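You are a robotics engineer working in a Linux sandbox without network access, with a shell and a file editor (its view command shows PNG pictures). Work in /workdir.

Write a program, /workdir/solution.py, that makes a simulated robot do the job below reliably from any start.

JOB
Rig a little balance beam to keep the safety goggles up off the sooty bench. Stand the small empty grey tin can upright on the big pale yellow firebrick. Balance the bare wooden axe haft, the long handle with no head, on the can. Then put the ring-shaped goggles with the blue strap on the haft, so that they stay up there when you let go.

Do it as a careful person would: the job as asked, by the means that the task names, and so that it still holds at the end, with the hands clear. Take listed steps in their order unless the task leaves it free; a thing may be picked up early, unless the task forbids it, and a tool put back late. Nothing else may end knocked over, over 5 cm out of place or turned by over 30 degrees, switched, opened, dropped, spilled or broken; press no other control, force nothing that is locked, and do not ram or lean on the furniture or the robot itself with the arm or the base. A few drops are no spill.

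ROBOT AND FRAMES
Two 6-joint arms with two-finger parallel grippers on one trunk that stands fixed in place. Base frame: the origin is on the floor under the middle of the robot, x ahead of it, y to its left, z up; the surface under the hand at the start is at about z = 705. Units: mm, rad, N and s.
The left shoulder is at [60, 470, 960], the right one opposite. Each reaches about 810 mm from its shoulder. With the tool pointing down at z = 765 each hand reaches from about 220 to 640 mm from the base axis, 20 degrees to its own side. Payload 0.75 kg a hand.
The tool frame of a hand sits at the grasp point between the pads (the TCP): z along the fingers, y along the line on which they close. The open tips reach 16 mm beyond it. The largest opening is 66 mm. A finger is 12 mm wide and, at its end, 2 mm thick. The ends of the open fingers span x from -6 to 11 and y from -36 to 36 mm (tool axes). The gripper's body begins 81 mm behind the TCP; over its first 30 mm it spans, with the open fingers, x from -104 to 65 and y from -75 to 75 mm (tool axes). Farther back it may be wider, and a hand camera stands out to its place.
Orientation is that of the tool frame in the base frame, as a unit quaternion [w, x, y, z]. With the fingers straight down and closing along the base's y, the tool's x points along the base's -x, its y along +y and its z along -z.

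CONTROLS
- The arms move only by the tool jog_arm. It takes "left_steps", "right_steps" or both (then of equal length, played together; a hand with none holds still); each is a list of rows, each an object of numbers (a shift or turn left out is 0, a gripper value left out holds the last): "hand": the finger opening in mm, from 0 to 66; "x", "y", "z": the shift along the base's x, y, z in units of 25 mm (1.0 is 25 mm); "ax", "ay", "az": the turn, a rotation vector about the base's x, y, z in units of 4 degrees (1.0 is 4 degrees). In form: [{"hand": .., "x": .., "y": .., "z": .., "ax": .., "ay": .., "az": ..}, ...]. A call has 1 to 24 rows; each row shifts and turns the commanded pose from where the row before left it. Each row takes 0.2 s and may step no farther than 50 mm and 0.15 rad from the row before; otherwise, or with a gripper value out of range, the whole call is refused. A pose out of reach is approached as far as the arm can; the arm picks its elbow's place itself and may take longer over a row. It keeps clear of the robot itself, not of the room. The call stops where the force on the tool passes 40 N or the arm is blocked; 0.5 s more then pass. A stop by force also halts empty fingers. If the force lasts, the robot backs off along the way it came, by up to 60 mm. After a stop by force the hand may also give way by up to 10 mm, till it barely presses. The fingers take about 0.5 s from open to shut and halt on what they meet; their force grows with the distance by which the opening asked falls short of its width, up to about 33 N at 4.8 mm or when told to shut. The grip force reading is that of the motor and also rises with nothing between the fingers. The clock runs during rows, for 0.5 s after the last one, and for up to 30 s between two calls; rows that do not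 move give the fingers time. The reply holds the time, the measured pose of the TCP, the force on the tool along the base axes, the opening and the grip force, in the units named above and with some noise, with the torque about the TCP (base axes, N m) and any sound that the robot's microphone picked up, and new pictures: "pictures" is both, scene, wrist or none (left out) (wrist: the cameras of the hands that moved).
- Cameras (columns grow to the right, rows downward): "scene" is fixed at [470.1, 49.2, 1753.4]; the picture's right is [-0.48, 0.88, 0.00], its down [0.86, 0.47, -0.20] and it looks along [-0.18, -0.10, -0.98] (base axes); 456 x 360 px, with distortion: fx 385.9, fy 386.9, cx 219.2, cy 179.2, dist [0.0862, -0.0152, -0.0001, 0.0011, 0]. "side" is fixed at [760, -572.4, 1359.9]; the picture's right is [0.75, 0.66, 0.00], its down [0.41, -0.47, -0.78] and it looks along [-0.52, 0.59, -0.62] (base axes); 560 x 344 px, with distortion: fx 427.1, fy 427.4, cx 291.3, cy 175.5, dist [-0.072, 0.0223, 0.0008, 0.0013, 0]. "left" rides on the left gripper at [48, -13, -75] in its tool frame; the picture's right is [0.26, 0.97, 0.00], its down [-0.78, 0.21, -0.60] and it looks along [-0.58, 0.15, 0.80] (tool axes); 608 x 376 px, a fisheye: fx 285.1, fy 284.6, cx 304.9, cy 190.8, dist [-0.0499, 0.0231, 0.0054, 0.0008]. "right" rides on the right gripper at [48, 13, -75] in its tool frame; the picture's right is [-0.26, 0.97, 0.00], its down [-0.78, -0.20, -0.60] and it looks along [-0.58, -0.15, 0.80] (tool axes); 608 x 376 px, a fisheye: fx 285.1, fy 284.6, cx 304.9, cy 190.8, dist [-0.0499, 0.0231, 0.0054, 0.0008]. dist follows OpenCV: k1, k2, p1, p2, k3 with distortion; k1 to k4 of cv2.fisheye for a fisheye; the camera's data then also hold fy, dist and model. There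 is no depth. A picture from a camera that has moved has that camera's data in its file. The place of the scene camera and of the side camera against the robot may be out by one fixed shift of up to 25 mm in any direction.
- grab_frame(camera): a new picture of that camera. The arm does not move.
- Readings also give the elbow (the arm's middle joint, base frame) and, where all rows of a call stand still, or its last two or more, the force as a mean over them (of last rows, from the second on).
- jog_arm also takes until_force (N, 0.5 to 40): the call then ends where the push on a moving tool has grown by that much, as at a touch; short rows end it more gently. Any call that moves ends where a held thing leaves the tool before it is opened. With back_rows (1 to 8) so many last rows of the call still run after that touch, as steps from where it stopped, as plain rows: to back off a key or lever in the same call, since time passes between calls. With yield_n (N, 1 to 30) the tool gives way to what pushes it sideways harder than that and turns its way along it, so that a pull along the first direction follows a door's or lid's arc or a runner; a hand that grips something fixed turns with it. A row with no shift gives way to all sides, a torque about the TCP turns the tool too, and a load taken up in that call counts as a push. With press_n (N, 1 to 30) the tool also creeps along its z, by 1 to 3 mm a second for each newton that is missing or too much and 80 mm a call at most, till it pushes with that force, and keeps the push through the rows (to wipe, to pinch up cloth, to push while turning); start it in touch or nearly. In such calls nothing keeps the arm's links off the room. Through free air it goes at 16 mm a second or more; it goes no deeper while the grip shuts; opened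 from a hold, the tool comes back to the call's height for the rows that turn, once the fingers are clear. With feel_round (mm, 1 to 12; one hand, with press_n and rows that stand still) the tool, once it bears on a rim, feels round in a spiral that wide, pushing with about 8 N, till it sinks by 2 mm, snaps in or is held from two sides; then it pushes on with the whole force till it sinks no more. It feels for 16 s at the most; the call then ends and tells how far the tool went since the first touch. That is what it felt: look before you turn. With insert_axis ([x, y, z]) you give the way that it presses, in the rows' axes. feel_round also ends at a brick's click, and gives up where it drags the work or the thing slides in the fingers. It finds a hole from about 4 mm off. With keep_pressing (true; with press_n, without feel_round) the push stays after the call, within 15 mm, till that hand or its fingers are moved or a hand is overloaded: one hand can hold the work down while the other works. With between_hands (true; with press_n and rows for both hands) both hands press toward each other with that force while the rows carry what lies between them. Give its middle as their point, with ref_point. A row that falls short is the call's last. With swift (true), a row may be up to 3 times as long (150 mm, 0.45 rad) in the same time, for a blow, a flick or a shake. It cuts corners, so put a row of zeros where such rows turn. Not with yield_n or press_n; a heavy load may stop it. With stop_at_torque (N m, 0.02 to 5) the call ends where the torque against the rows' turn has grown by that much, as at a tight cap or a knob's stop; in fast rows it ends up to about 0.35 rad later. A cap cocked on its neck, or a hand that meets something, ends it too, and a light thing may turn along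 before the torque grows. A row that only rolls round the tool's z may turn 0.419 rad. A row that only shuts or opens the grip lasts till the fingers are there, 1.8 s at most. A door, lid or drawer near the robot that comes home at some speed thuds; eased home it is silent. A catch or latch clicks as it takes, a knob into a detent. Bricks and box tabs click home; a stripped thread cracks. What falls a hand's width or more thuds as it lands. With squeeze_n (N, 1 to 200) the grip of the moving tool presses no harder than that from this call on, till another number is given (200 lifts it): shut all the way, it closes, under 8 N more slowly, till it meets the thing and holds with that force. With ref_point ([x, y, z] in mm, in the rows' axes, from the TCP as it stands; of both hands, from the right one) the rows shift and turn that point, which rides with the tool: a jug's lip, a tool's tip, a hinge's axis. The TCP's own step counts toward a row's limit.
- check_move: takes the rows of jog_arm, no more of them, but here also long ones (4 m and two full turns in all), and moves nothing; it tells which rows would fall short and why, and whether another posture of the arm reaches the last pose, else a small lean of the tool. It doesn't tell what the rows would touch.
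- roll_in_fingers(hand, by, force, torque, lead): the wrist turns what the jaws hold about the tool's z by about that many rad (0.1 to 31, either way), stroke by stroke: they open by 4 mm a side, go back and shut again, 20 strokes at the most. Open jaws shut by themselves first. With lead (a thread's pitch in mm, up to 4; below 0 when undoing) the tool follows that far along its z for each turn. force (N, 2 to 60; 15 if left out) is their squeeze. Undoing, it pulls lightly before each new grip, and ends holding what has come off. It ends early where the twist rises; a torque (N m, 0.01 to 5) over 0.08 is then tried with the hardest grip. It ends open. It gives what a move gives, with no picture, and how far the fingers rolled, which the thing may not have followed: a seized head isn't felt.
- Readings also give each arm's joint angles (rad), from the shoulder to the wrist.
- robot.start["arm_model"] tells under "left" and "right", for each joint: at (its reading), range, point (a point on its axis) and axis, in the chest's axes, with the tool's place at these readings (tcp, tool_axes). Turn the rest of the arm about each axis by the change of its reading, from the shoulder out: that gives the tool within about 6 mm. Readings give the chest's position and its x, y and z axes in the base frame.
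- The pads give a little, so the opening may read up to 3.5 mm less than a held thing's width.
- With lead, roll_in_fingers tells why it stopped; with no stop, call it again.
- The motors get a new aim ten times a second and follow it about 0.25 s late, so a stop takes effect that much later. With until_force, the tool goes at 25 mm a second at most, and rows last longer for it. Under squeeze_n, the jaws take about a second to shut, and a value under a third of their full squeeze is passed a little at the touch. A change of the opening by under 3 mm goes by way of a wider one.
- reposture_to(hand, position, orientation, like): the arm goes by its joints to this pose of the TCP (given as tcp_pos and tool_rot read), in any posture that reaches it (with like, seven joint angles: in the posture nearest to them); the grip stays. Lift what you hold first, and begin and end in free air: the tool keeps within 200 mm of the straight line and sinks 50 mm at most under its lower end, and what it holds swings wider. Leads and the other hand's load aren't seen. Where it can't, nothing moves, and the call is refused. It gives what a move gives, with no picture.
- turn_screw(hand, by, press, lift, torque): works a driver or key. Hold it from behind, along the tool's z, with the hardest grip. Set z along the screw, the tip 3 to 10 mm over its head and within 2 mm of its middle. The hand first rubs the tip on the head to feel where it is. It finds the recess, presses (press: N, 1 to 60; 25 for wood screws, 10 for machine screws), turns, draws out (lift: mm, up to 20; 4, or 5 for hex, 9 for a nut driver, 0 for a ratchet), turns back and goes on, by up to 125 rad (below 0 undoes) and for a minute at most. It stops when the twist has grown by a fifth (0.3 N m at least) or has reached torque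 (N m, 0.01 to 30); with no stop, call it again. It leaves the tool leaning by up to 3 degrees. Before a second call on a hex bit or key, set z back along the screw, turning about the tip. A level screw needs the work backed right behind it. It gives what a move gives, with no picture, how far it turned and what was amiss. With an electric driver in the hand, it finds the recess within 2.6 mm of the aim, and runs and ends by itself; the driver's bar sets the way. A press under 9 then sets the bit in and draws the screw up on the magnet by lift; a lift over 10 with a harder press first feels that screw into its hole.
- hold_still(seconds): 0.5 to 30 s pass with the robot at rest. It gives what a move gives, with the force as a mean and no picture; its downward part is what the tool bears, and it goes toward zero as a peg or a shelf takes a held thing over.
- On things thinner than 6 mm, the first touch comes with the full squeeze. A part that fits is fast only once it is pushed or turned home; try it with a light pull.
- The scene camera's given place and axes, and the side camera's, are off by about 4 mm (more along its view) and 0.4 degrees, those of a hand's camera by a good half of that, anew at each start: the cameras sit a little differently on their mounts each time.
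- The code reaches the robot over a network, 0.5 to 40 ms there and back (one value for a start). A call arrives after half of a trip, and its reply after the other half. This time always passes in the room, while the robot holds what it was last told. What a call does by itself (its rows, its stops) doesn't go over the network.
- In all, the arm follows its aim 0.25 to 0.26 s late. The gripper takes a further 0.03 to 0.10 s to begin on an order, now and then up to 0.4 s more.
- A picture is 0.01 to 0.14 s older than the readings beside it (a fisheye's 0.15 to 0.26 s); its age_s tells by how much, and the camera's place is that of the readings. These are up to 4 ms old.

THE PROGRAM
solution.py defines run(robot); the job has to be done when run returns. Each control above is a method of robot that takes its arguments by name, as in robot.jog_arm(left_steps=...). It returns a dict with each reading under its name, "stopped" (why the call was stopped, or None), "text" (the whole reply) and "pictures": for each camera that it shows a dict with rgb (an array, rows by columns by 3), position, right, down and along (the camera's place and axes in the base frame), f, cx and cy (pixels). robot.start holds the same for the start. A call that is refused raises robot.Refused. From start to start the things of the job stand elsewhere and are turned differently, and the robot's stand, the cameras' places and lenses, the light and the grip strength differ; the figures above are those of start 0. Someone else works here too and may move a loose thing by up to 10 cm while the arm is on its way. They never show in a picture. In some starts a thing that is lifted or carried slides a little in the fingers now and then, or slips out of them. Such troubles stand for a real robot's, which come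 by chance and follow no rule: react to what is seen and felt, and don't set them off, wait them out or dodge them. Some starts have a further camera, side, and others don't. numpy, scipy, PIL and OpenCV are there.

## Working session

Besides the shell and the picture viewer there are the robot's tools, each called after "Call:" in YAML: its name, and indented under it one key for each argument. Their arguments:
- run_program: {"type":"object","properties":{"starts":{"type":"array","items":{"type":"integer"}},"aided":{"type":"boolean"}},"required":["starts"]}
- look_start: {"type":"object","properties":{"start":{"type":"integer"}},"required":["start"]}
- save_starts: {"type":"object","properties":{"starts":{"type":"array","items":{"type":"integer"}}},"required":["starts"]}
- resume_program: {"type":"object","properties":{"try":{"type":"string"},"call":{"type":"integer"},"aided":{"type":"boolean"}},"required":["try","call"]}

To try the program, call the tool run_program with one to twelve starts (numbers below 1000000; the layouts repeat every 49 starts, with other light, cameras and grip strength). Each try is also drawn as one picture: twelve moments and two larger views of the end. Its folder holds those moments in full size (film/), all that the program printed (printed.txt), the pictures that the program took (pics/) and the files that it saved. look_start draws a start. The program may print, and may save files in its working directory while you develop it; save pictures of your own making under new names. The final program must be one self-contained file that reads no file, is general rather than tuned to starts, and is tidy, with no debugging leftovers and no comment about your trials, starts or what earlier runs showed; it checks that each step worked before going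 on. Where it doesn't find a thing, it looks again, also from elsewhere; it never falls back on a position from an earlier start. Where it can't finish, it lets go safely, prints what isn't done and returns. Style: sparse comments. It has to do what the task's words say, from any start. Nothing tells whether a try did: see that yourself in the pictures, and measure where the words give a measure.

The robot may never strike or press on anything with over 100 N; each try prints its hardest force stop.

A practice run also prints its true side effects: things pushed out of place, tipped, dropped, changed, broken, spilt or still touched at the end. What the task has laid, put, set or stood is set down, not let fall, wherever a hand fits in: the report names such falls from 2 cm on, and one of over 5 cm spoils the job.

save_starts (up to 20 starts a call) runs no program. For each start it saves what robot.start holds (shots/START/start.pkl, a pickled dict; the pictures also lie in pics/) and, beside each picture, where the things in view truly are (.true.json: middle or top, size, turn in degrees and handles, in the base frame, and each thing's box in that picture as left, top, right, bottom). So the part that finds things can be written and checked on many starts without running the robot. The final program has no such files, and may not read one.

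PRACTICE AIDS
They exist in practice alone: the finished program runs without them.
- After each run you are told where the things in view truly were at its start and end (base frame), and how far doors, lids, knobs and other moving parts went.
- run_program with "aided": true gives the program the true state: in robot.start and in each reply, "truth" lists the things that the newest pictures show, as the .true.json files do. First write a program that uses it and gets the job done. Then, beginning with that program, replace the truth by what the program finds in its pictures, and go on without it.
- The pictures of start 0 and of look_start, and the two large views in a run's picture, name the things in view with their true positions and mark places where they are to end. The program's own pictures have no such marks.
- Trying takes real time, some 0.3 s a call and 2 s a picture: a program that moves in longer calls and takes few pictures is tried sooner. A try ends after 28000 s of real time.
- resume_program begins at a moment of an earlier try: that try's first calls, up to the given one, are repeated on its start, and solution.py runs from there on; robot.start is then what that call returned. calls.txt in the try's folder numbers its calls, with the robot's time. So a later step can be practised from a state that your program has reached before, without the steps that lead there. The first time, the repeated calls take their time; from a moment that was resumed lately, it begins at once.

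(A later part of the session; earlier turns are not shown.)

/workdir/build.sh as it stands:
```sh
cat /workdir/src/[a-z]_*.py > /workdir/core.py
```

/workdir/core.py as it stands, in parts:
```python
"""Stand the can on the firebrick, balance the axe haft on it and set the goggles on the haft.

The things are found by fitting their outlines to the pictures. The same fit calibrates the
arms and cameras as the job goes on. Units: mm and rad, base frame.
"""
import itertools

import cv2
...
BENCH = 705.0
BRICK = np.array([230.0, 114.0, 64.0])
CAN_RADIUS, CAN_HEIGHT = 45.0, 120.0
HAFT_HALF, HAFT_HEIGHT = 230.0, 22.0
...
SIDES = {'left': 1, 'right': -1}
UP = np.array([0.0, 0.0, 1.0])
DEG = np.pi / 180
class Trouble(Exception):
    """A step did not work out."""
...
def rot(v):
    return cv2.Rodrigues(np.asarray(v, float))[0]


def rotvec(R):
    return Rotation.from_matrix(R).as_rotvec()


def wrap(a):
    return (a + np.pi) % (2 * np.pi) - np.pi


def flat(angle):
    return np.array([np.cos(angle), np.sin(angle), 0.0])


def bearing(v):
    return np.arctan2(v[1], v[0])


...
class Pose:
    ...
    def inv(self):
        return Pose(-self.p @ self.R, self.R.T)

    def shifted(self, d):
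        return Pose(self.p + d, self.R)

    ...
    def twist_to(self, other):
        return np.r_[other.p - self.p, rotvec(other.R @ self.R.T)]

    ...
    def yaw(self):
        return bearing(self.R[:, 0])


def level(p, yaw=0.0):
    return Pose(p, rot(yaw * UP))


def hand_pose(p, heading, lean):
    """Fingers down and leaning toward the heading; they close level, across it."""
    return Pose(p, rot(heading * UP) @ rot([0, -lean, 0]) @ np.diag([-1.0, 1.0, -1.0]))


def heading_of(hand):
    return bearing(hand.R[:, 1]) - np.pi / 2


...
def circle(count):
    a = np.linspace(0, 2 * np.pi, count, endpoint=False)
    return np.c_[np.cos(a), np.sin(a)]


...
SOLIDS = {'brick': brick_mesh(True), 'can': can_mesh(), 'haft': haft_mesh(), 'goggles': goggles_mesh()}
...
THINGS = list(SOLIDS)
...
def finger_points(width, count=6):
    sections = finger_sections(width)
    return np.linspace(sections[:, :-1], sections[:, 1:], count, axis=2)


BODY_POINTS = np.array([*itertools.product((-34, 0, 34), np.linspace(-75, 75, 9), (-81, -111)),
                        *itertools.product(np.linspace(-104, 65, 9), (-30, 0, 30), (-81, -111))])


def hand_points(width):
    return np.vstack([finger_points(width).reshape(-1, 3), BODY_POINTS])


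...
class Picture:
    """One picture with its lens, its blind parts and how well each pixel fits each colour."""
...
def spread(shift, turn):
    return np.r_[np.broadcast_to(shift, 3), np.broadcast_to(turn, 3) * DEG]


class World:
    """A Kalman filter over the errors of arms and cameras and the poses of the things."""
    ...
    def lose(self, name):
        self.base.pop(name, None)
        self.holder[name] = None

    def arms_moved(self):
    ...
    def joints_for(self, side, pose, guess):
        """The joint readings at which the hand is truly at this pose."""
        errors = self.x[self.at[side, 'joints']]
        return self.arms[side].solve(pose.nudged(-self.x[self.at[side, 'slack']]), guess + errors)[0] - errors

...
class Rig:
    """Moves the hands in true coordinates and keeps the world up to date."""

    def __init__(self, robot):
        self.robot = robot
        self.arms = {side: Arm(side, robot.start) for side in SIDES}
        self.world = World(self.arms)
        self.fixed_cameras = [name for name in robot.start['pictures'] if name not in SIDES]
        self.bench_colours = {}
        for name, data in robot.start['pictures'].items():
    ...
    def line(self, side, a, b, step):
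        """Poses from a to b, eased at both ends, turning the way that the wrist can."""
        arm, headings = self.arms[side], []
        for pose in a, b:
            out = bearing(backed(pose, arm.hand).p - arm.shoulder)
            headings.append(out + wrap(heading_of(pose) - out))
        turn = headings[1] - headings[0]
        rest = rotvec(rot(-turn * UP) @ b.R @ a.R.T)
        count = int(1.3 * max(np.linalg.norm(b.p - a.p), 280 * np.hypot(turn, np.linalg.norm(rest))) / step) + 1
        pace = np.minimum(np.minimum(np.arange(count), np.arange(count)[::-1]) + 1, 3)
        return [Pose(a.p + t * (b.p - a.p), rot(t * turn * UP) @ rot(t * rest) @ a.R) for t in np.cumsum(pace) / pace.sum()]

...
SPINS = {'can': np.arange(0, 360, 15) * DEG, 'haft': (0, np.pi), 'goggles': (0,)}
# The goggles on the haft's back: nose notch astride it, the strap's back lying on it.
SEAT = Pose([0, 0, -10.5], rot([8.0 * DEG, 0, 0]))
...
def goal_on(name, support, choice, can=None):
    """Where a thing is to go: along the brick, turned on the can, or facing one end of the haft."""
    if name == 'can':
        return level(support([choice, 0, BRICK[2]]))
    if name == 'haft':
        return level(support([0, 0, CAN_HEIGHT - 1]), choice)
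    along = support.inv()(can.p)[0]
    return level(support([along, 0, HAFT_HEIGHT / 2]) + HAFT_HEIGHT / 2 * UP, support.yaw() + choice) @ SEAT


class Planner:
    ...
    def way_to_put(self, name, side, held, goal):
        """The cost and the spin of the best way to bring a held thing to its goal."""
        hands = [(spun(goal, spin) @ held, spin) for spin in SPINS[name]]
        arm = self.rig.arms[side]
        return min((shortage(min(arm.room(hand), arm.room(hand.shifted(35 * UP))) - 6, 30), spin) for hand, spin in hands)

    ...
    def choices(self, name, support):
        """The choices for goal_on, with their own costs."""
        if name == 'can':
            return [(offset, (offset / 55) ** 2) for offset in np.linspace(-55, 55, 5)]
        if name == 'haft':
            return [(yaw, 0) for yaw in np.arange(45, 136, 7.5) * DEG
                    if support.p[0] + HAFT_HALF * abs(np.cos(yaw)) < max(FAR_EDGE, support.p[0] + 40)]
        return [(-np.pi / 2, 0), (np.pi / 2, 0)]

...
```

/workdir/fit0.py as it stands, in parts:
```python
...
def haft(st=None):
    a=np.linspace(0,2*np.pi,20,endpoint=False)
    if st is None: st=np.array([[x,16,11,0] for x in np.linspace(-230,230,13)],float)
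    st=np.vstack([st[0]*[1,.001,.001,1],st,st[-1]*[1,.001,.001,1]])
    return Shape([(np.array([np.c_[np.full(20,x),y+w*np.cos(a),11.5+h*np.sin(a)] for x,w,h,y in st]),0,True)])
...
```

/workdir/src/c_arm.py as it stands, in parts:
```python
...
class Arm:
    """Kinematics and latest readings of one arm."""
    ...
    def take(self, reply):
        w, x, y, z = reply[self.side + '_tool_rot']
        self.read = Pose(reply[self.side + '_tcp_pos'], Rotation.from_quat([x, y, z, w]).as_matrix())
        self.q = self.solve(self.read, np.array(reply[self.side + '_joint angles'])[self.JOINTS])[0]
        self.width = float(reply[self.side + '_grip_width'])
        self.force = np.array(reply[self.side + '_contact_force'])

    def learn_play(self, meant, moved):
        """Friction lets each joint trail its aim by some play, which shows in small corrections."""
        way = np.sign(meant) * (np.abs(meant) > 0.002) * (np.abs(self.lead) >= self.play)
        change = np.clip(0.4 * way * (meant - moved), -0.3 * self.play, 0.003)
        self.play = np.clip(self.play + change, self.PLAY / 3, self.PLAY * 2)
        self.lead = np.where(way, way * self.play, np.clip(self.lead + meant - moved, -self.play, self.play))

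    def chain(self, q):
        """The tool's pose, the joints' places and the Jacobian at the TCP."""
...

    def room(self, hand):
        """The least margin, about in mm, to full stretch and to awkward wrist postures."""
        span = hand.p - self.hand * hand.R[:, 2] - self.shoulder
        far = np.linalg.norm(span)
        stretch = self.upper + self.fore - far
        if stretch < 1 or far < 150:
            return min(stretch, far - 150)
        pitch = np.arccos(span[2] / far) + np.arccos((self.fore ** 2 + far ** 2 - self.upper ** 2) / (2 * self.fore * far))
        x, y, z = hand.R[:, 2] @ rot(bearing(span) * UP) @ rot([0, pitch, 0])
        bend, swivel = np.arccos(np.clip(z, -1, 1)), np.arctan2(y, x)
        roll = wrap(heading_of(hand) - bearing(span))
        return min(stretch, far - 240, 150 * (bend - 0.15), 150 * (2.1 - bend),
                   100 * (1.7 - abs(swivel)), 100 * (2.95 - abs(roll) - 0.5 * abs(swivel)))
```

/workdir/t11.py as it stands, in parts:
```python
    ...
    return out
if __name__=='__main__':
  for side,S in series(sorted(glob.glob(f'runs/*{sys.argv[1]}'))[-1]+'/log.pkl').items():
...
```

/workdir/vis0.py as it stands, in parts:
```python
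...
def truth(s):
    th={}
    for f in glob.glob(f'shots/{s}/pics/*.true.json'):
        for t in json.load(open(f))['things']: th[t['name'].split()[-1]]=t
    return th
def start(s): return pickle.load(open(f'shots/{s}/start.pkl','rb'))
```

View /workdir/v/a.png

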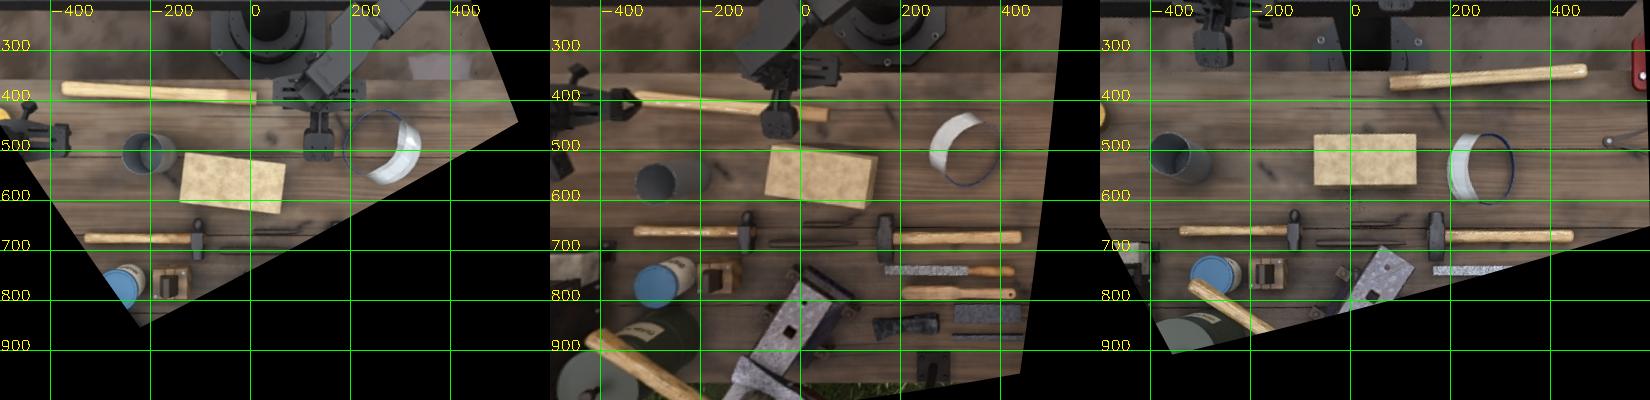

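```bash
cd /workdir; python - <<'E'
s=open('src/a_geom.py').read()
s=s.replace("import itertools\n","import functools\nimport itertools\n")
s=s.replace('''def hand_points(width):
    return np.vstack([finger_points(width).reshape(-1, 3), BODY_POINTS])
''','''BALL = np.array([np.divide(v, np.linalg.norm(v)) for v in itertools.product((-1, 0, 1), repeat=3) if any(v)])


@functools.lru_cache(None)
def hand_points(width):
    return np.vstack([finger_points(width).reshape(-1, 3), BODY_POINTS])
''').replace("(-81, -111))])\n\n\nBALL","(-81, -111))])\nBALL")
open('src/a_geom.py','w').write(s)
s=open('src/c_arm.py').read()
a=s.index('    def room')
s=s[:a]+'''    def posture(self, hand):
        """The span from shoulder to wrist, and the forearm's axes."""
        span = hand.p - self.hand * hand.R[:, 2] - self.shoulder
        far = np.linalg.norm(span)
        fold = np.clip((self.fore ** 2 + far ** 2 - self.upper ** 2) / (2 * self.fore * far), -1, 1)
        return span, rot(bearing(span) * UP) @ rot([0, np.arccos(span[2] / far) + np.arccos(fold), 0])

    def room(self, hand):
        """The least margin, about in mm, to full stretch and to awkward wrist postures."""
        span, forearm = self.posture(hand)
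        far, (x, y, z) = np.linalg.norm(span), hand.R[:, 2] @ forearm
        bend, swivel = np.arccos(np.clip(z, -1, 1)), abs(np.arctan2(y, x))
        roll = abs(wrap(heading_of(hand) - bearing(span)))
        return min(self.upper + self.fore - far, 2 * (far - 230), 300 * (bend - 0.12), 300 * (2.1 - bend),
                   200 * (1.7 - swivel), 200 * (2.95 - roll - 0.5 * swivel))

    def points(self, hand, width):
        """Points on the hand, wrist and forearm."""
        span, forearm = self.posture(hand)
        links = np.vstack([hand(np.outer([-135, -165], UP)), self.shoulder + span - np.outer(range(0, 250, 40), forearm[:, 2])])
        return np.vstack([hand(hand_points(round(width))), (links[:, None] + 40 * BALL).reshape(-1, 3)])


'''
open('src/c_arm.py','w').write(s)
E
cat > src/e_rig.py <<'E'
# ---------------------------------------------------------------- moving and looking

# Rounded boxes round each obstacle: middle y, half length, half width, corner radius, height.
BOUNDS = {'brick': [(0, 115, 57, 0, 64)], 'can': [(0, 0, 0, 45, 120)], 'haft': [(0, 230, 17, 0, 23)],
          'goggles': [(0, 30, 25, 53, 50), (-50, 36, 0, 31, 76)],
          'bench': [(0, 900, 1200, 0, 100)], 'trunk': [(0, 200, 600, 0, 230)],
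          'tools': [(0, 300, 900, 0, 40)], 'anvil': [(0, 200, 900, 0, 230)]}
FAST, CARRY, SLOW = 36, 20, 6


def gaps(points, obstacles):
    least = np.full(len(obstacles), np.inf)
    for i, (name, pose) in enumerate(obstacles.items()):
        P = pose.inv()(points)
        for middle, length, width, radius, height in BOUNDS[name]:
            out = np.hypot(*np.maximum(np.abs(P[:, :2] - [0, middle]) - [length, width], 0).T) - radius
            up = np.abs(P[:, 2] - height / 2) - height / 2
            out = np.where(out == 0, -np.inf, out)
            least[i] = min(least[i], np.min(np.where((out > 0) & (up > 0), np.hypot(out, up), np.maximum(out, up))))
    return least


def clearance(points, obstacles):
    return gaps(points, obstacles).min(initial=np.inf)


def stand_off(hand, distance):
    """The hand drawn back from its grip: steeply at first, then along the fingers."""
    steep = UP - hand.R[:, 2]
    return hand.shifted(min(distance, 40) * steep / np.linalg.norm(steep) - max(distance - 40, 0) * hand.R[:, 2])


class Rig:
    """Moves the hands in true coordinates and keeps the world up to date."""

    def __init__(self, robot):
        self.robot = robot
        self.arms = {side: Arm(side, robot.start) for side in SIDES}
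        self.world = World(self.arms)
        self.fixed_cameras = [name for name in robot.start['pictures'] if name not in SIDES]
        self.bench_colours, self.grip_width = {}, 0
        for name, data in robot.start['pictures'].items():
            self.develop(name, data)

    def develop(self, camera, data):
        picture = Picture(camera, data, self.arms.get(camera), self.bench_colours.get(camera))
        self.bench_colours[camera] = picture.bench_colour
        return picture

    def picture(self, camera):
        return self.develop(camera, self.robot.grab_frame(camera=camera)['pictures'][camera])

    def load(self, side):
        return next((name for name, holder in self.world.holder.items() if holder == side), None)

    def obstacles(self):
        things = {name: self.world.pose(name) for name in self.world.base if not self.world.holder[name]}
        beyond = max(0, things['brick'].p[0] - 525) if 'brick' in things else 0
        return dict(things, bench=level([0, 0, BENCH - 100]), trunk=level([15, 0, BENCH]),
                    tools=level([905 + beyond, 0, BENCH]), anvil=level([890 + beyond, 0, BENCH]))

    def jog(self, side, rows):
        """Gives whether all the rows ran."""
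        for i in range(0, len(rows), 24):
            reply = self.robot.jog_arm(**{side + '_steps': rows[i:i + 24]})
            for arm in self.arms.values():
                arm.take(reply)
            self.world.arms_moved()
            if reply['stopped']:
                self.arms[side].lead = np.zeros(6)
            load = self.load(side)
            if load and self.arms[side].width < 0.3 * self.grip_width:
                self.world.lose(load)
                raise Trouble(f'the {load} slipped out of the fingers')
            if reply['stopped']:
                return False
        return True

    def fingers(self, side, width, steps=1):
        for _ in range(3):
            widths = np.linspace(self.arms[side].width, width, steps + 1)[1:].clip(0, 66)
            if self.jog(side, [{'hand': float(w)} for w in widths] + [{}] * 3):
                return

    def follow(self, side, poses):
        """Gives whether the hand went all the way."""
        arm, rows = self.arms[side], []
        q = start = arm.q
        aim = arm.chain(q + arm.lead)[0]
        for pose in poses:
            goal = self.world.joints_for(side, pose, q)
            lead, arm.lead = arm.lead, np.clip(arm.lead + 12 * (goal - q), -arm.play, arm.play)
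            q, last, aim = goal, aim, arm.chain(goal + arm.lead)[0]
            twist = last.twist_to(aim)
            parts = int(max(np.linalg.norm(twist[:3]) / 48, np.linalg.norm(twist[3:]) / 0.145, np.abs(arm.lead - lead).max() / 0.03)) + 1
            row = twist / parts / np.repeat([25, 4 * DEG], 3)
            rows += [dict(zip(('x', 'y', 'z', 'ax', 'ay', 'az'), row.tolist()))] * parts
        done = self.jog(side, rows + [{}])
        if done and len(poses) == 1 and np.abs(q - start).max() < 0.08:
            arm.learn_play(q - start, arm.q - start)
        return done

    def line(self, side, a, b, step):
        """Poses from a to b, eased at both ends, turning the way that the wrist can."""
        headings = []
        for pose in a, b:
            out = bearing(self.arms[side].posture(pose)[0])
            headings.append(out + wrap(heading_of(pose) - out))
        turn = headings[1] - headings[0]
        rest = rotvec(rot(-turn * UP) @ b.R @ a.R.T)
        count = int(1.3 * max(np.linalg.norm(b.p - a.p), 280 * np.hypot(turn, np.linalg.norm(rest))) / step) + 1
        pace = np.minimum(np.minimum(np.arange(count), np.arange(count)[::-1]) + 1, 3)
        return [Pose(a.p + t * (b.p - a.p), rot(t * turn * UP) @ rot(t * rest) @ a.R) for t in np.cumsum(pace) / pace.sum()]

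    def move(self, side, goal, step=SLOW, within=None):
        """A straight move. Near full stretch the joints' friction alone can stop it."""
        for tries in range(1, 4):
            if self.follow(side, self.line(side, self.world.hand(side), goal, step / tries)):
                return within and self.settle(side, goal, within)
        raise Trouble(f'the {side} arm is held up')

    def settle(self, side, goal, within):
        for _ in range(5):
            miss = self.world.hand(side).twist_to(goal)
            if max(np.linalg.norm(miss[:3]), 70 * np.linalg.norm(miss[3:])) < within:
                return
            self.follow(side, self.line(side, self.world.hand(side), goal, 10))

    def route(self, side, a, b):
        """The corners of the shortest clear way from a to b, and its margin."""
        arm, obstacles, load = self.arms[side], self.obstacles(), self.load(side)
        carried = (a.inv() @ self.world.pose(load))(SOLIDS[load].points) if load else np.empty((0, 3))

        def free(pose):
            return gaps(np.vstack([arm.points(pose, arm.width), pose(carried)]), obstacles)

        ends = [(pose, free(pose), arm.room(pose)) for pose in (a, b)]

        @functools.lru_cache(None)
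        def margin(start, stop):
            least = 0
            for pose in self.line(side, start, stop, 20):
                wanted = np.min([gap + 0.2 * np.linalg.norm((pose.p - end.p)[:2]) for end, gap, _ in ends], 0).clip(None, 28)
                least = min(least, np.min(free(pose) - wanted) + 3, arm.room(pose) - min(40, *(0.6 * room for *_, room in ends)))
                if least < -30:
                    break
            return least

        def exits(end):
            inward = flat(bearing(arm.shoulder - end.p))
            return [end] + [end.shifted(d * way) for d in (80, 170) for way in (inward, [0, arm.sign, 0])]

        @functools.lru_cache(None)
        def over(pose, z):
            return Pose([*pose.p[:2], z], pose.R) if z > pose.p[2] + 1 else pose

        top, ways = max(a.p[2], b.p[2]), [[a, b]]
        for z, near, far in itertools.product(np.arange(top, max(top, 1070) + 1, 25), exits(a), exits(b)):
            ways.append(list(dict.fromkeys([a, near, over(near, z), over(far, z), far, b])))
        best = (-np.inf, None)
        for way in sorted(ways, key=lambda way: sum(np.linalg.norm(p.p - q.p) + 30 for p, q in zip(way, way[1:]))):
            least = 0
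            for leg in zip(way, way[1:]):
                if least > best[0]:
                    least = min(least, margin(*leg))
            if least > best[0]:
                best = least, way
            if least == 0:
                break
        return best

    def travel(self, side, goal):
        for tries in range(1, 4):
            margin, way = self.route(side, self.world.hand(side), goal)
            if margin < -18:
                raise Trouble(f'there is no clear way for the {side} hand')
            step = (CARRY if self.load(side) else FAST) / tries
            if self.follow(side, [pose for leg in zip(way, way[1:]) for pose in self.line(side, *leg, step)]):
                return
        raise Trouble(f'the {side} arm is held up')

    def park(self, side):
        goal = hand_pose([300, 480 * SIDES[side], 1080], 0, 0)
        if np.linalg.norm(self.world.hand(side).p - goal.p) > 40:
            self.travel(side, goal)


E
cat > src/f_plan.py <<'E'
# ---------------------------------------------------------------- planning

SUPPORT = dict(zip(THINGS[1:], THINGS))
SPINS = {'can': np.arange(0, 360, 15) * DEG, 'haft': (0, np.pi), 'goggles': (0,)}
# The goggles on the haft's back: nose notch astride it, the strap's back lying on it.
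SEAT = Pose([0, 0, -10.5], rot([7.7 * DEG, 0, 0]))
HOPELESS = 40

Grip = collections.namedtuple('Grip', 'pose opening cost')
Pick = collections.namedtuple('Pick', 'cost side grip spin')
Plan = collections.namedtuple('Plan', 'cost choice pick')


def make_grips():
    """Hand poses in each thing's frame: on the can's wall, the haft's middle, the goggles' brow or strap."""
    grips = collections.defaultdict(list)
    for lean in np.arange(0, 56, 5) * DEG:
        cos, sin = np.cos(lean), np.sin(lean)
        for side in (-1, 1):
            wall = [3 + 7 * sin, side * (CAN_RADIUS - 2), CAN_HEIGHT - min(13, 25 * cos - 16 * sin + 1)]
            grips['can'].append(Grip(hand_pose(wall, 0, lean), 42, (lean / 0.6) ** 2))
            for opening, cost in (66, 0), (56, 1):
                grips['goggles'].append(Grip(hand_pose([0, -59, 60], (side + 1) * np.pi / 2, lean), opening, (lean / 0.6) ** 2 + cost))
            if lean < 46 * DEG:
                grips['goggles'].append(Grip(hand_pose([side * 80, 12, 36], -np.pi / 2, lean), 40, 5 + (lean / 0.6) ** 2))
        if lean < 46 * DEG:
            for (opening, cost), back in itertools.product(((56, 0), (42, 1)), (0, 15)):
                middle = [-back, 0, 3.5 + 16 * cos + 8 * sin]
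                grips['haft'].append(Grip(hand_pose(middle, 0, lean), opening, (lean / 0.5) ** 2 + cost + back / 20))
    return grips


GRIPS = make_grips()


def spun(pose, angle):
    return pose @ level([0, 0, 0], angle)


def shortage(have, want):
    return 7 * max(0.0, 1 - have / want) ** 2 if have > 0 else HOPELESS - have


def cheapest(options):
    return min(options, key=lambda option: option[0], default=Plan(np.inf, None, None))


def goal_on(name, poses, choice):
    """Where a thing is to go: along the brick, turned on the can, or facing one end of the haft."""
    support = poses[SUPPORT[name]]
    if name == 'can':
        return level(support([choice, 0, BRICK[2]]))
    if name == 'haft':
        return level(support([0, 0, CAN_HEIGHT - 1]), choice)
    along = support.inv()(poses['can'].p)[0]
    return level(support([along, 0, HAFT_HEIGHT / 2]) + HAFT_HEIGHT / 2 * UP, support.yaw() + choice) @ SEAT


class Planner:
    """Chooses arms, grips and places so that the steps that are left lie within easy reach."""

    def __init__(self, arms):
        self.arms = arms

    def strain(self, side, hand, lift):
        arm = self.arms[side]
        return shortage(min(arm.room(hand), arm.room(hand.shifted(lift * UP)) + 5, arm.room(stand_off(hand, 100)) + 30) - 5, 70)

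    @functools.lru_cache(None)
    def picks(self, name, pose):
        """The ways to take hold of a thing, crowding aside. With no pose, it is taken to lie handy."""
        found = []
        for side, grip, spin in itertools.product(self.arms, GRIPS[name], SPINS[name]):
            strain = self.strain(side, spun(pose, spin) @ grip.pose, 60) if pose else HOPELESS * (side == 'right')
            if strain < HOPELESS:
                found.append(Pick(strain + grip.cost, side, grip, spin))
        return sorted(found, key=lambda pick: pick.cost)

    def crowding(self, name, pick, poses):
        if name not in poses:
            return 0
        arm, hand = self.arms[pick.side], spun(poses[name], pick.spin) @ pick.grip.pose
        points = np.vstack([arm.points(stand_off(hand, back), pick.grip.opening) for back in (0, 40, 100)])
        if points[:, 2].min() < BENCH:
            return HOPELESS
        others = {other: poses[other] for other in THINGS if other in poses and other != name}
        stack = {other: pose for other, pose in others.items() if pose.p[2] > BENCH + 40}
        above = np.vstack([points[::3] + lift * UP for lift in (60, 120, 180)])
        return (shortage(clearance(points, others) + 8, 26) + shortage(clearance(points, stack) - 8, 35)
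                + 3 * (clearance(above, stack) < 15))

    @functools.lru_cache(None)
    def put(self, name, side, held, goal):
        """The cost and the spin of the best way to bring a held thing to its goal."""
        return min((self.strain(side, spun(goal, spin) @ held, 30), spin) for spin in SPINS[name])

    def step(self, name, poses, goal):
        best = Plan(np.inf, None, None)
        for pick in self.picks(name, poses.get(name)):
            if pick.cost >= best.cost:
                break
            cost = pick.cost + self.put(name, pick.side, pick.grip.pose, goal)[0]
            if cost < best.cost:
                best = cheapest([best, Plan(cost + self.crowding(name, pick, poses), goal, pick)])
        return best

    def choices(self, name, poses):
        """The choices for goal_on, with their own costs."""
        if name == 'can':
            return [(offset, 1.5 * (offset / 56) ** 2) for offset in np.linspace(-56, 56, 5)]
        if name == 'haft':
            room = poses['anvil'].p[0] - BOUNDS['anvil'][0][1] - 20 - poses['can'].p[0]
            return [(yaw, 0) for yaw in np.arange(45, 136, 7.5) * DEG if HAFT_HALF * abs(np.cos(yaw)) < max(room, 40)]
        return [(-np.pi / 2, 0), (np.pi / 2, 0)]

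    def best(self, name, poses):
        """This step's choice and pick, for the least cost of it and all later ones."""
        options, later = [], THINGS[THINGS.index(name) + 1:]
        for choice, cost in self.choices(name, poses):
            goal = goal_on(name, poses, choice)
            step = self.step(name, poses, goal)
            if later and cost + step.cost < cheapest(options).cost:
                after = {**poses, name: goal}
                if name == 'can':
                    after.pop('goggles', None)
                cost += self.best(later[0], after).cost
            options.append(Plan(cost + step.cost, choice, step.pick))
        return cheapest(options)

    def aside(self, poses):
        """A way to lay the goggles down where they are out of the way and easy to take."""
        others = {name: pose for name, pose in poses.items() if name not in ('goggles', 'bench', 'anvil')}

        def merit(spot):
            rim = spot + np.c_[83 * circle(24), np.full(24, 10)]
            space = gaps(rim, others) + [55 * (name == 'tools') for name in others]
            from_stack = np.linalg.norm((spot - poses['can'].p)[:2]) - HAFT_HALF - 30
            return min(*space, from_stack, 75) - np.linalg.norm(spot - poses['goggles'].p) / 20

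        spot = max((np.array([x, y, BENCH]) for x in range(400, 561, 20) for y in range(220, 461, 20)), key=merit)
        out = bearing(spot - self.arms['left'].shoulder)
        return cheapest(self.step('goggles', poses, level(spot, out + turn)) for turn in (0, np.pi))


E
sed -i 's/^import functools/import collections\nimport functools/' src/a_geom.py; sh build.sh
cat > t10.py <<'E'
import sys,time
from core import *
from vis0 import truth,start
key={'brick':'firebrick','can':'can','haft':'haft','goggles':'goggles'}
class R: pass
def rig_for(s):
    r=R();r.start=dict(start(s),pictures={});rig=Rig(r);T=truth(s)
    for n in THINGS:
        t=T[key[n]];rig.world.put(n,level([*t['centre'][:2],BENCH],t['yaw']*DEG),spread(1,1))
    return rig
if __name__=='__main__':
  for s in range(int(sys.argv[1]),int(sys.argv[2])):
    rig=rig_for(s);t0=time.time();P=Planner(rig.arms);poses=rig.obstacles();o=f'{s:2d}'
    for n in THINGS[1:]:
        pl=P.best(n,poses)
        if n=='haft':
            a=P.aside(poses);alt=P.best(n,dict(poses,goggles=a.choice))
            if alt.cost+min(a.cost,5)/2+1.5<pl.cost: o+=f'|ASIDE {pl.cost:.0f}>{alt.cost:.0f}+{a.cost:.0f} {a.choice.p[:2].astype(int)}';poses['goggles']=a.choice;pl=alt
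        g=goal_on(n,poses,pl.choice);k=pl.pick;grip=k.grip;lean=np.degrees(np.arccos(-grip.pose.R[2,2]))
        put,sp=P.put(n,k.side,grip.pose,g);A=rig.arms[k.side]
        o+=f'|{n[0]} {k.side[0]} {pl.choice if n=="can" else np.degrees(pl.choice):3.0f} l{lean:2.0f} o{grip.opening} cr{P.crowding(n,k,poses):.0f} rm {A.room(spun(poses[n],k.spin)@grip.pose):3.0f} {A.room(spun(g,sp)@grip.pose):3.0f}'
        poses[n]=g
    print(o,f'{time.time()-t0:.0f}s',flush=True)
E
(python t10.py 0 25 > v/o1.txt & python t10.py 25 49 > v/o2.txt; wait); cat v/o1.txt v/o2.txt
```

```text
 0|c r -56 l25 o42 cr0 rm 161  69|h l 135 l25 o56 cr1 rm  71  56|g l  90 l15 o66 cr0 rm 168  37 10s
 1|c r  28 l30 o42 cr0 rm 121  77|h r  60 l30 o56 cr0 rm 101  64|g l  90 l40 o66 cr0 rm  84  70 6s
 2|c r -28 l40 o42 cr0 rm 109  72|ASIDE 7>2+3 [400 440]|h r  60 l40 o56 cr0 rm  58  68|g l  90 l 0 o66 cr0 rm 146  84 6s
 3|c r  28 l45 o42 cr0 rm  96  60|h l 135 l25 o56 cr0 rm  64  74|g l  90 l 0 o66 cr0 rm 100  65 7s
 4|c r  28 l20 o42 cr0 rm 178  76|h r  68 l25 o56 cr0 rm  99  69|g l  90 l45 o66 cr0 rm 115  64 6s
 5|c r  56 l35 o42 cr0 rm 104  72|h r  68 l45 o56 cr0 rm  30  97|g l  90 l35 o66 cr0 rm  85  75 9s
 6|c r  28 l40 o42 cr0 rm  89  69|h r  68 l45 o56 cr0 rm  63  63|g l  90 l40 o66 cr0 rm  70  40 6s
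 7|c r   0 l20 o42 cr0 rm 120  75|h r  82 l25 o56 cr0 rm  66  56|g l -90 l45 o40 cr0 rm  53  48 7s
 8|c r  56 l55 o42 cr0 rm  78  54|ASIDE 8>1+5 [500 460]|h l 135 l20 o56 cr0 rm  98  72|g l  90 l 0 o66 cr0 rm 162  80 8s
 9|c r -28 l40 o42 cr0 rm  92  65|ASIDE 12>8+0 [520 320]|h l 128 l35 o56 cr0 rm  67  57|g l  90 l 0 o66 cr0 rm 119  17 9s
10|c r  28 l25 o42 cr0 rm 101  71|ASIDE 7>2+0 [400 360]|h r  75 l30 o56 cr0 rm  53  68|g l  90 l10 o66 cr0 rm  81  69 7s
11|c r  56 l35 o42 cr0 rm 102  71|h r  53 l25 o56 cr0 rm  48  45|g l  90 l40 o66 cr0 rm 124  74 6s
12|c r   0 l40 o42 cr0 rm 145  73|h r  68 l45 o56 cr0 rm 102  65|g l  90 l40 o66 cr0 rm  73  32 9s
13|c r  28 l35 o42 cr0 rm 162  69|h l 135 l25 o56 cr0 rm  52  82|g l  90 l25 o66 cr0 rm 161  74 12s
14|c r  28 l15 o42 cr0 rm  79  79|h r  68 l20 o56 cr0 rm  87  70|g l  90 l45 o66 cr0 rm  54  68 10s
15|c r -28 l40 o42 cr0 rm  81  64|h r  82 l45 o56 cr0 rm  49  32|g l -90 l45 o40 cr0 rm  77  21 8s
16|c r   0 l35 o42 cr0 rm  97  75|h r  60 l35 o56 cr0 rm  72  64|g l  90 l40 o66 cr0 rm 147  67 7s
17|c r   0 l45 o42 cr0 rm  96  67|h l 135 l25 o56 cr0 rm  97  72|g l  90 l20 o66 cr0 rm 146  60 9s
18|c r   0 l30 o42 cr0 rm 110  76|h r  68 l35 o56 cr0 rm  73  70|g l  90 l50 o66 cr0 rm 100  64 6s
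19|c r -28 l35 o42 cr0 rm  99  63|h r  75 l45 o56 cr0 rm  76  55|g l  90 l40 o66 cr0 rm  66  19 8s
20|c r  28 l50 o42 cr0 rm  87  58|h l 105 l45 o56 cr0 rm  51  73|g l  90 l35 o66 cr0 rm 167  68 8s
21|c r   0 l15 o42 cr0 rm 155  70|h r  68 l25 o56 cr0 rm  92  76|g l  90 l50 o66 cr0 rm 103  65 7s
22|c r -28 l35 o42 cr0 rm  90  68|h l 120 l25 o56 cr0 rm  76  58|g l  90 l20 o66 cr0 rm 196  65 10s
23|c r -28 l20 o42 cr0 rm 155  69|h r  75 l45 o56 cr0 rm  22 118|g l  90 l35 o66 cr0 rm  86  29 10s
24|c r -28 l40 o42 cr0 rm  93  65|ASIDE 8>3+0 [520 360]|h l 135 l30 o56 cr0 rm  84  68|g l  90 l 0 o66 cr0 rm 129  43 9s
25|c r   0 l55 o42 cr0 rm  76  59|h l 128 l30 o56 cr0 rm  59  98|g l  90 l 5 o66 cr0 rm 151  75 7s
26|c r  28 l55 o42 cr0 rm 115  58|h l  82 l45 o56 cr0 rm  48  57|g l  90 l10 o66 cr0 rm  45  44 7s
27|c r  56 l15 o42 cr0 rm 143  77|h l 112 l25 o56 cr0 rm  54  72|g l  90 l10 o66 cr0 rm 133  71 8s
28|c r  28 l35 o42 cr0 rm  92  68|h r  68 l40 o56 cr0 rm  80  67|g l  90 l30 o66 cr0 rm  84  61 7s
29|c r   0 l25 o42 cr0 rm 105  78|h r  68 l30 o56 cr0 rm  80  73|g l  90 l35 o66 cr0 rm  58  45 6s
30|c r  28 l 5 o42 cr0 rm 191  75|h r  60 l15 o56 cr0 rm  92  72|g l  90 l50 o66 cr0 rm  83  59 6s
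31|c r  56 l25 o42 cr0 rm 106  73|h l 112 l25 o56 cr0 rm  69  69|g l  90 l15 o66 cr0 rm 126  76 7s
32|c r  28 l10 o42 cr0 rm  90  77|h r  68 l20 o56 cr0 rm 128  78|g l  90 l40 o66 cr0 rm  60  24 6s
33|c r  56 l45 o42 cr0 rm  98  67|h r  75 l45 o56 cr0 rm  76  51|g l  90 l30 o66 cr0 rm  57  30 6s
34|c r   0 l20 o42 cr0 rm  87  76|h r  90 l35 o56 cr0 rm  96  68|g l -90 l45 o40 cr0 rm 124  39 7s
35|c r   0 l25 o42 cr0 rm  76  77|h r  60 l30 o56 cr0 rm  95  78|g l  90 l30 o66 cr0 rm  44  47 7s
36|c r  56 l45 o42 cr0 rm 106  67|h r  60 l35 o56 cr0 rm  67  43|g l  90 l45 o66 cr0 rm  66  63 8s
37|c r   0 l15 o42 cr0 rm  97  69|h r  75 l25 o56 cr0 rm 102  73|g l  90 l35 o66 cr0 rm 141  74 7s
38|c r -28 l35 o42 cr0 rm  81  70|h r  60 l35 o56 cr0 rm 106  60|g l  90 l40 o66 cr0 rm  78  69 7s
39|c r   0 l45 o42 cr0 rm 122  63|ASIDE 2>0+0 [520 400]|h l 135 l15 o56 cr0 rm  91  70|g l  90 l 0 o66 cr0 rm 137  95 10s
40|c r  28 l40 o42 cr0 rm  81  69|h r  75 l35 o56 cr0 rm  63  39|g l -90 l45 o40 cr0 rm  96  21 8s
41|c r   0 l35 o42 cr0 rm 168  60|h r  75 l45 o56 cr0 rm  43  52|g l  90 l35 o66 cr0 rm  10   1 9s
42|c r -56 l25 o42 cr0 rm  84  69|h l 135 l15 o56 cr0 rm  70  50|g l  90 l 5 o66 cr0 rm 149  76 10s
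43|c r   0 l45 o42 cr0 rm 102  65|h l 105 l35 o56 cr0 rm  66  71|g l  90 l20 o66 cr0 rm  85  71 9s
44|c r  28 l25 o42 cr0 rm 110  78|h r  60 l25 o56 cr0 rm  61  64|g l  90 l35 o66 cr0 rm 162  71 6s
45|c r  28 l30 o42 cr0 rm  79  77|h r  82 l35 o56 cr0 rm  46  57|g l  90 l20 o66 cr0 rm  60  25 6s
46|c r  28 l40 o42 cr0 rm 130  69|h r  60 l35 o56 cr0 rm  75  60|g l  90 l30 o66 cr0 rm  69  69 7s
47|c r   0 l45 o42 cr0 rm 109  60|h l 128 l35 o56 cr1 rm  77  62|g l -90 l45 o40 cr0 rm  98  64 11s
48|c r -28 l45 o42 cr0 rm 115  67|h l 135 l25 o56 cr0 rm  83  64|g l  90 l25 o66 cr0 rm 153  51 10s
```

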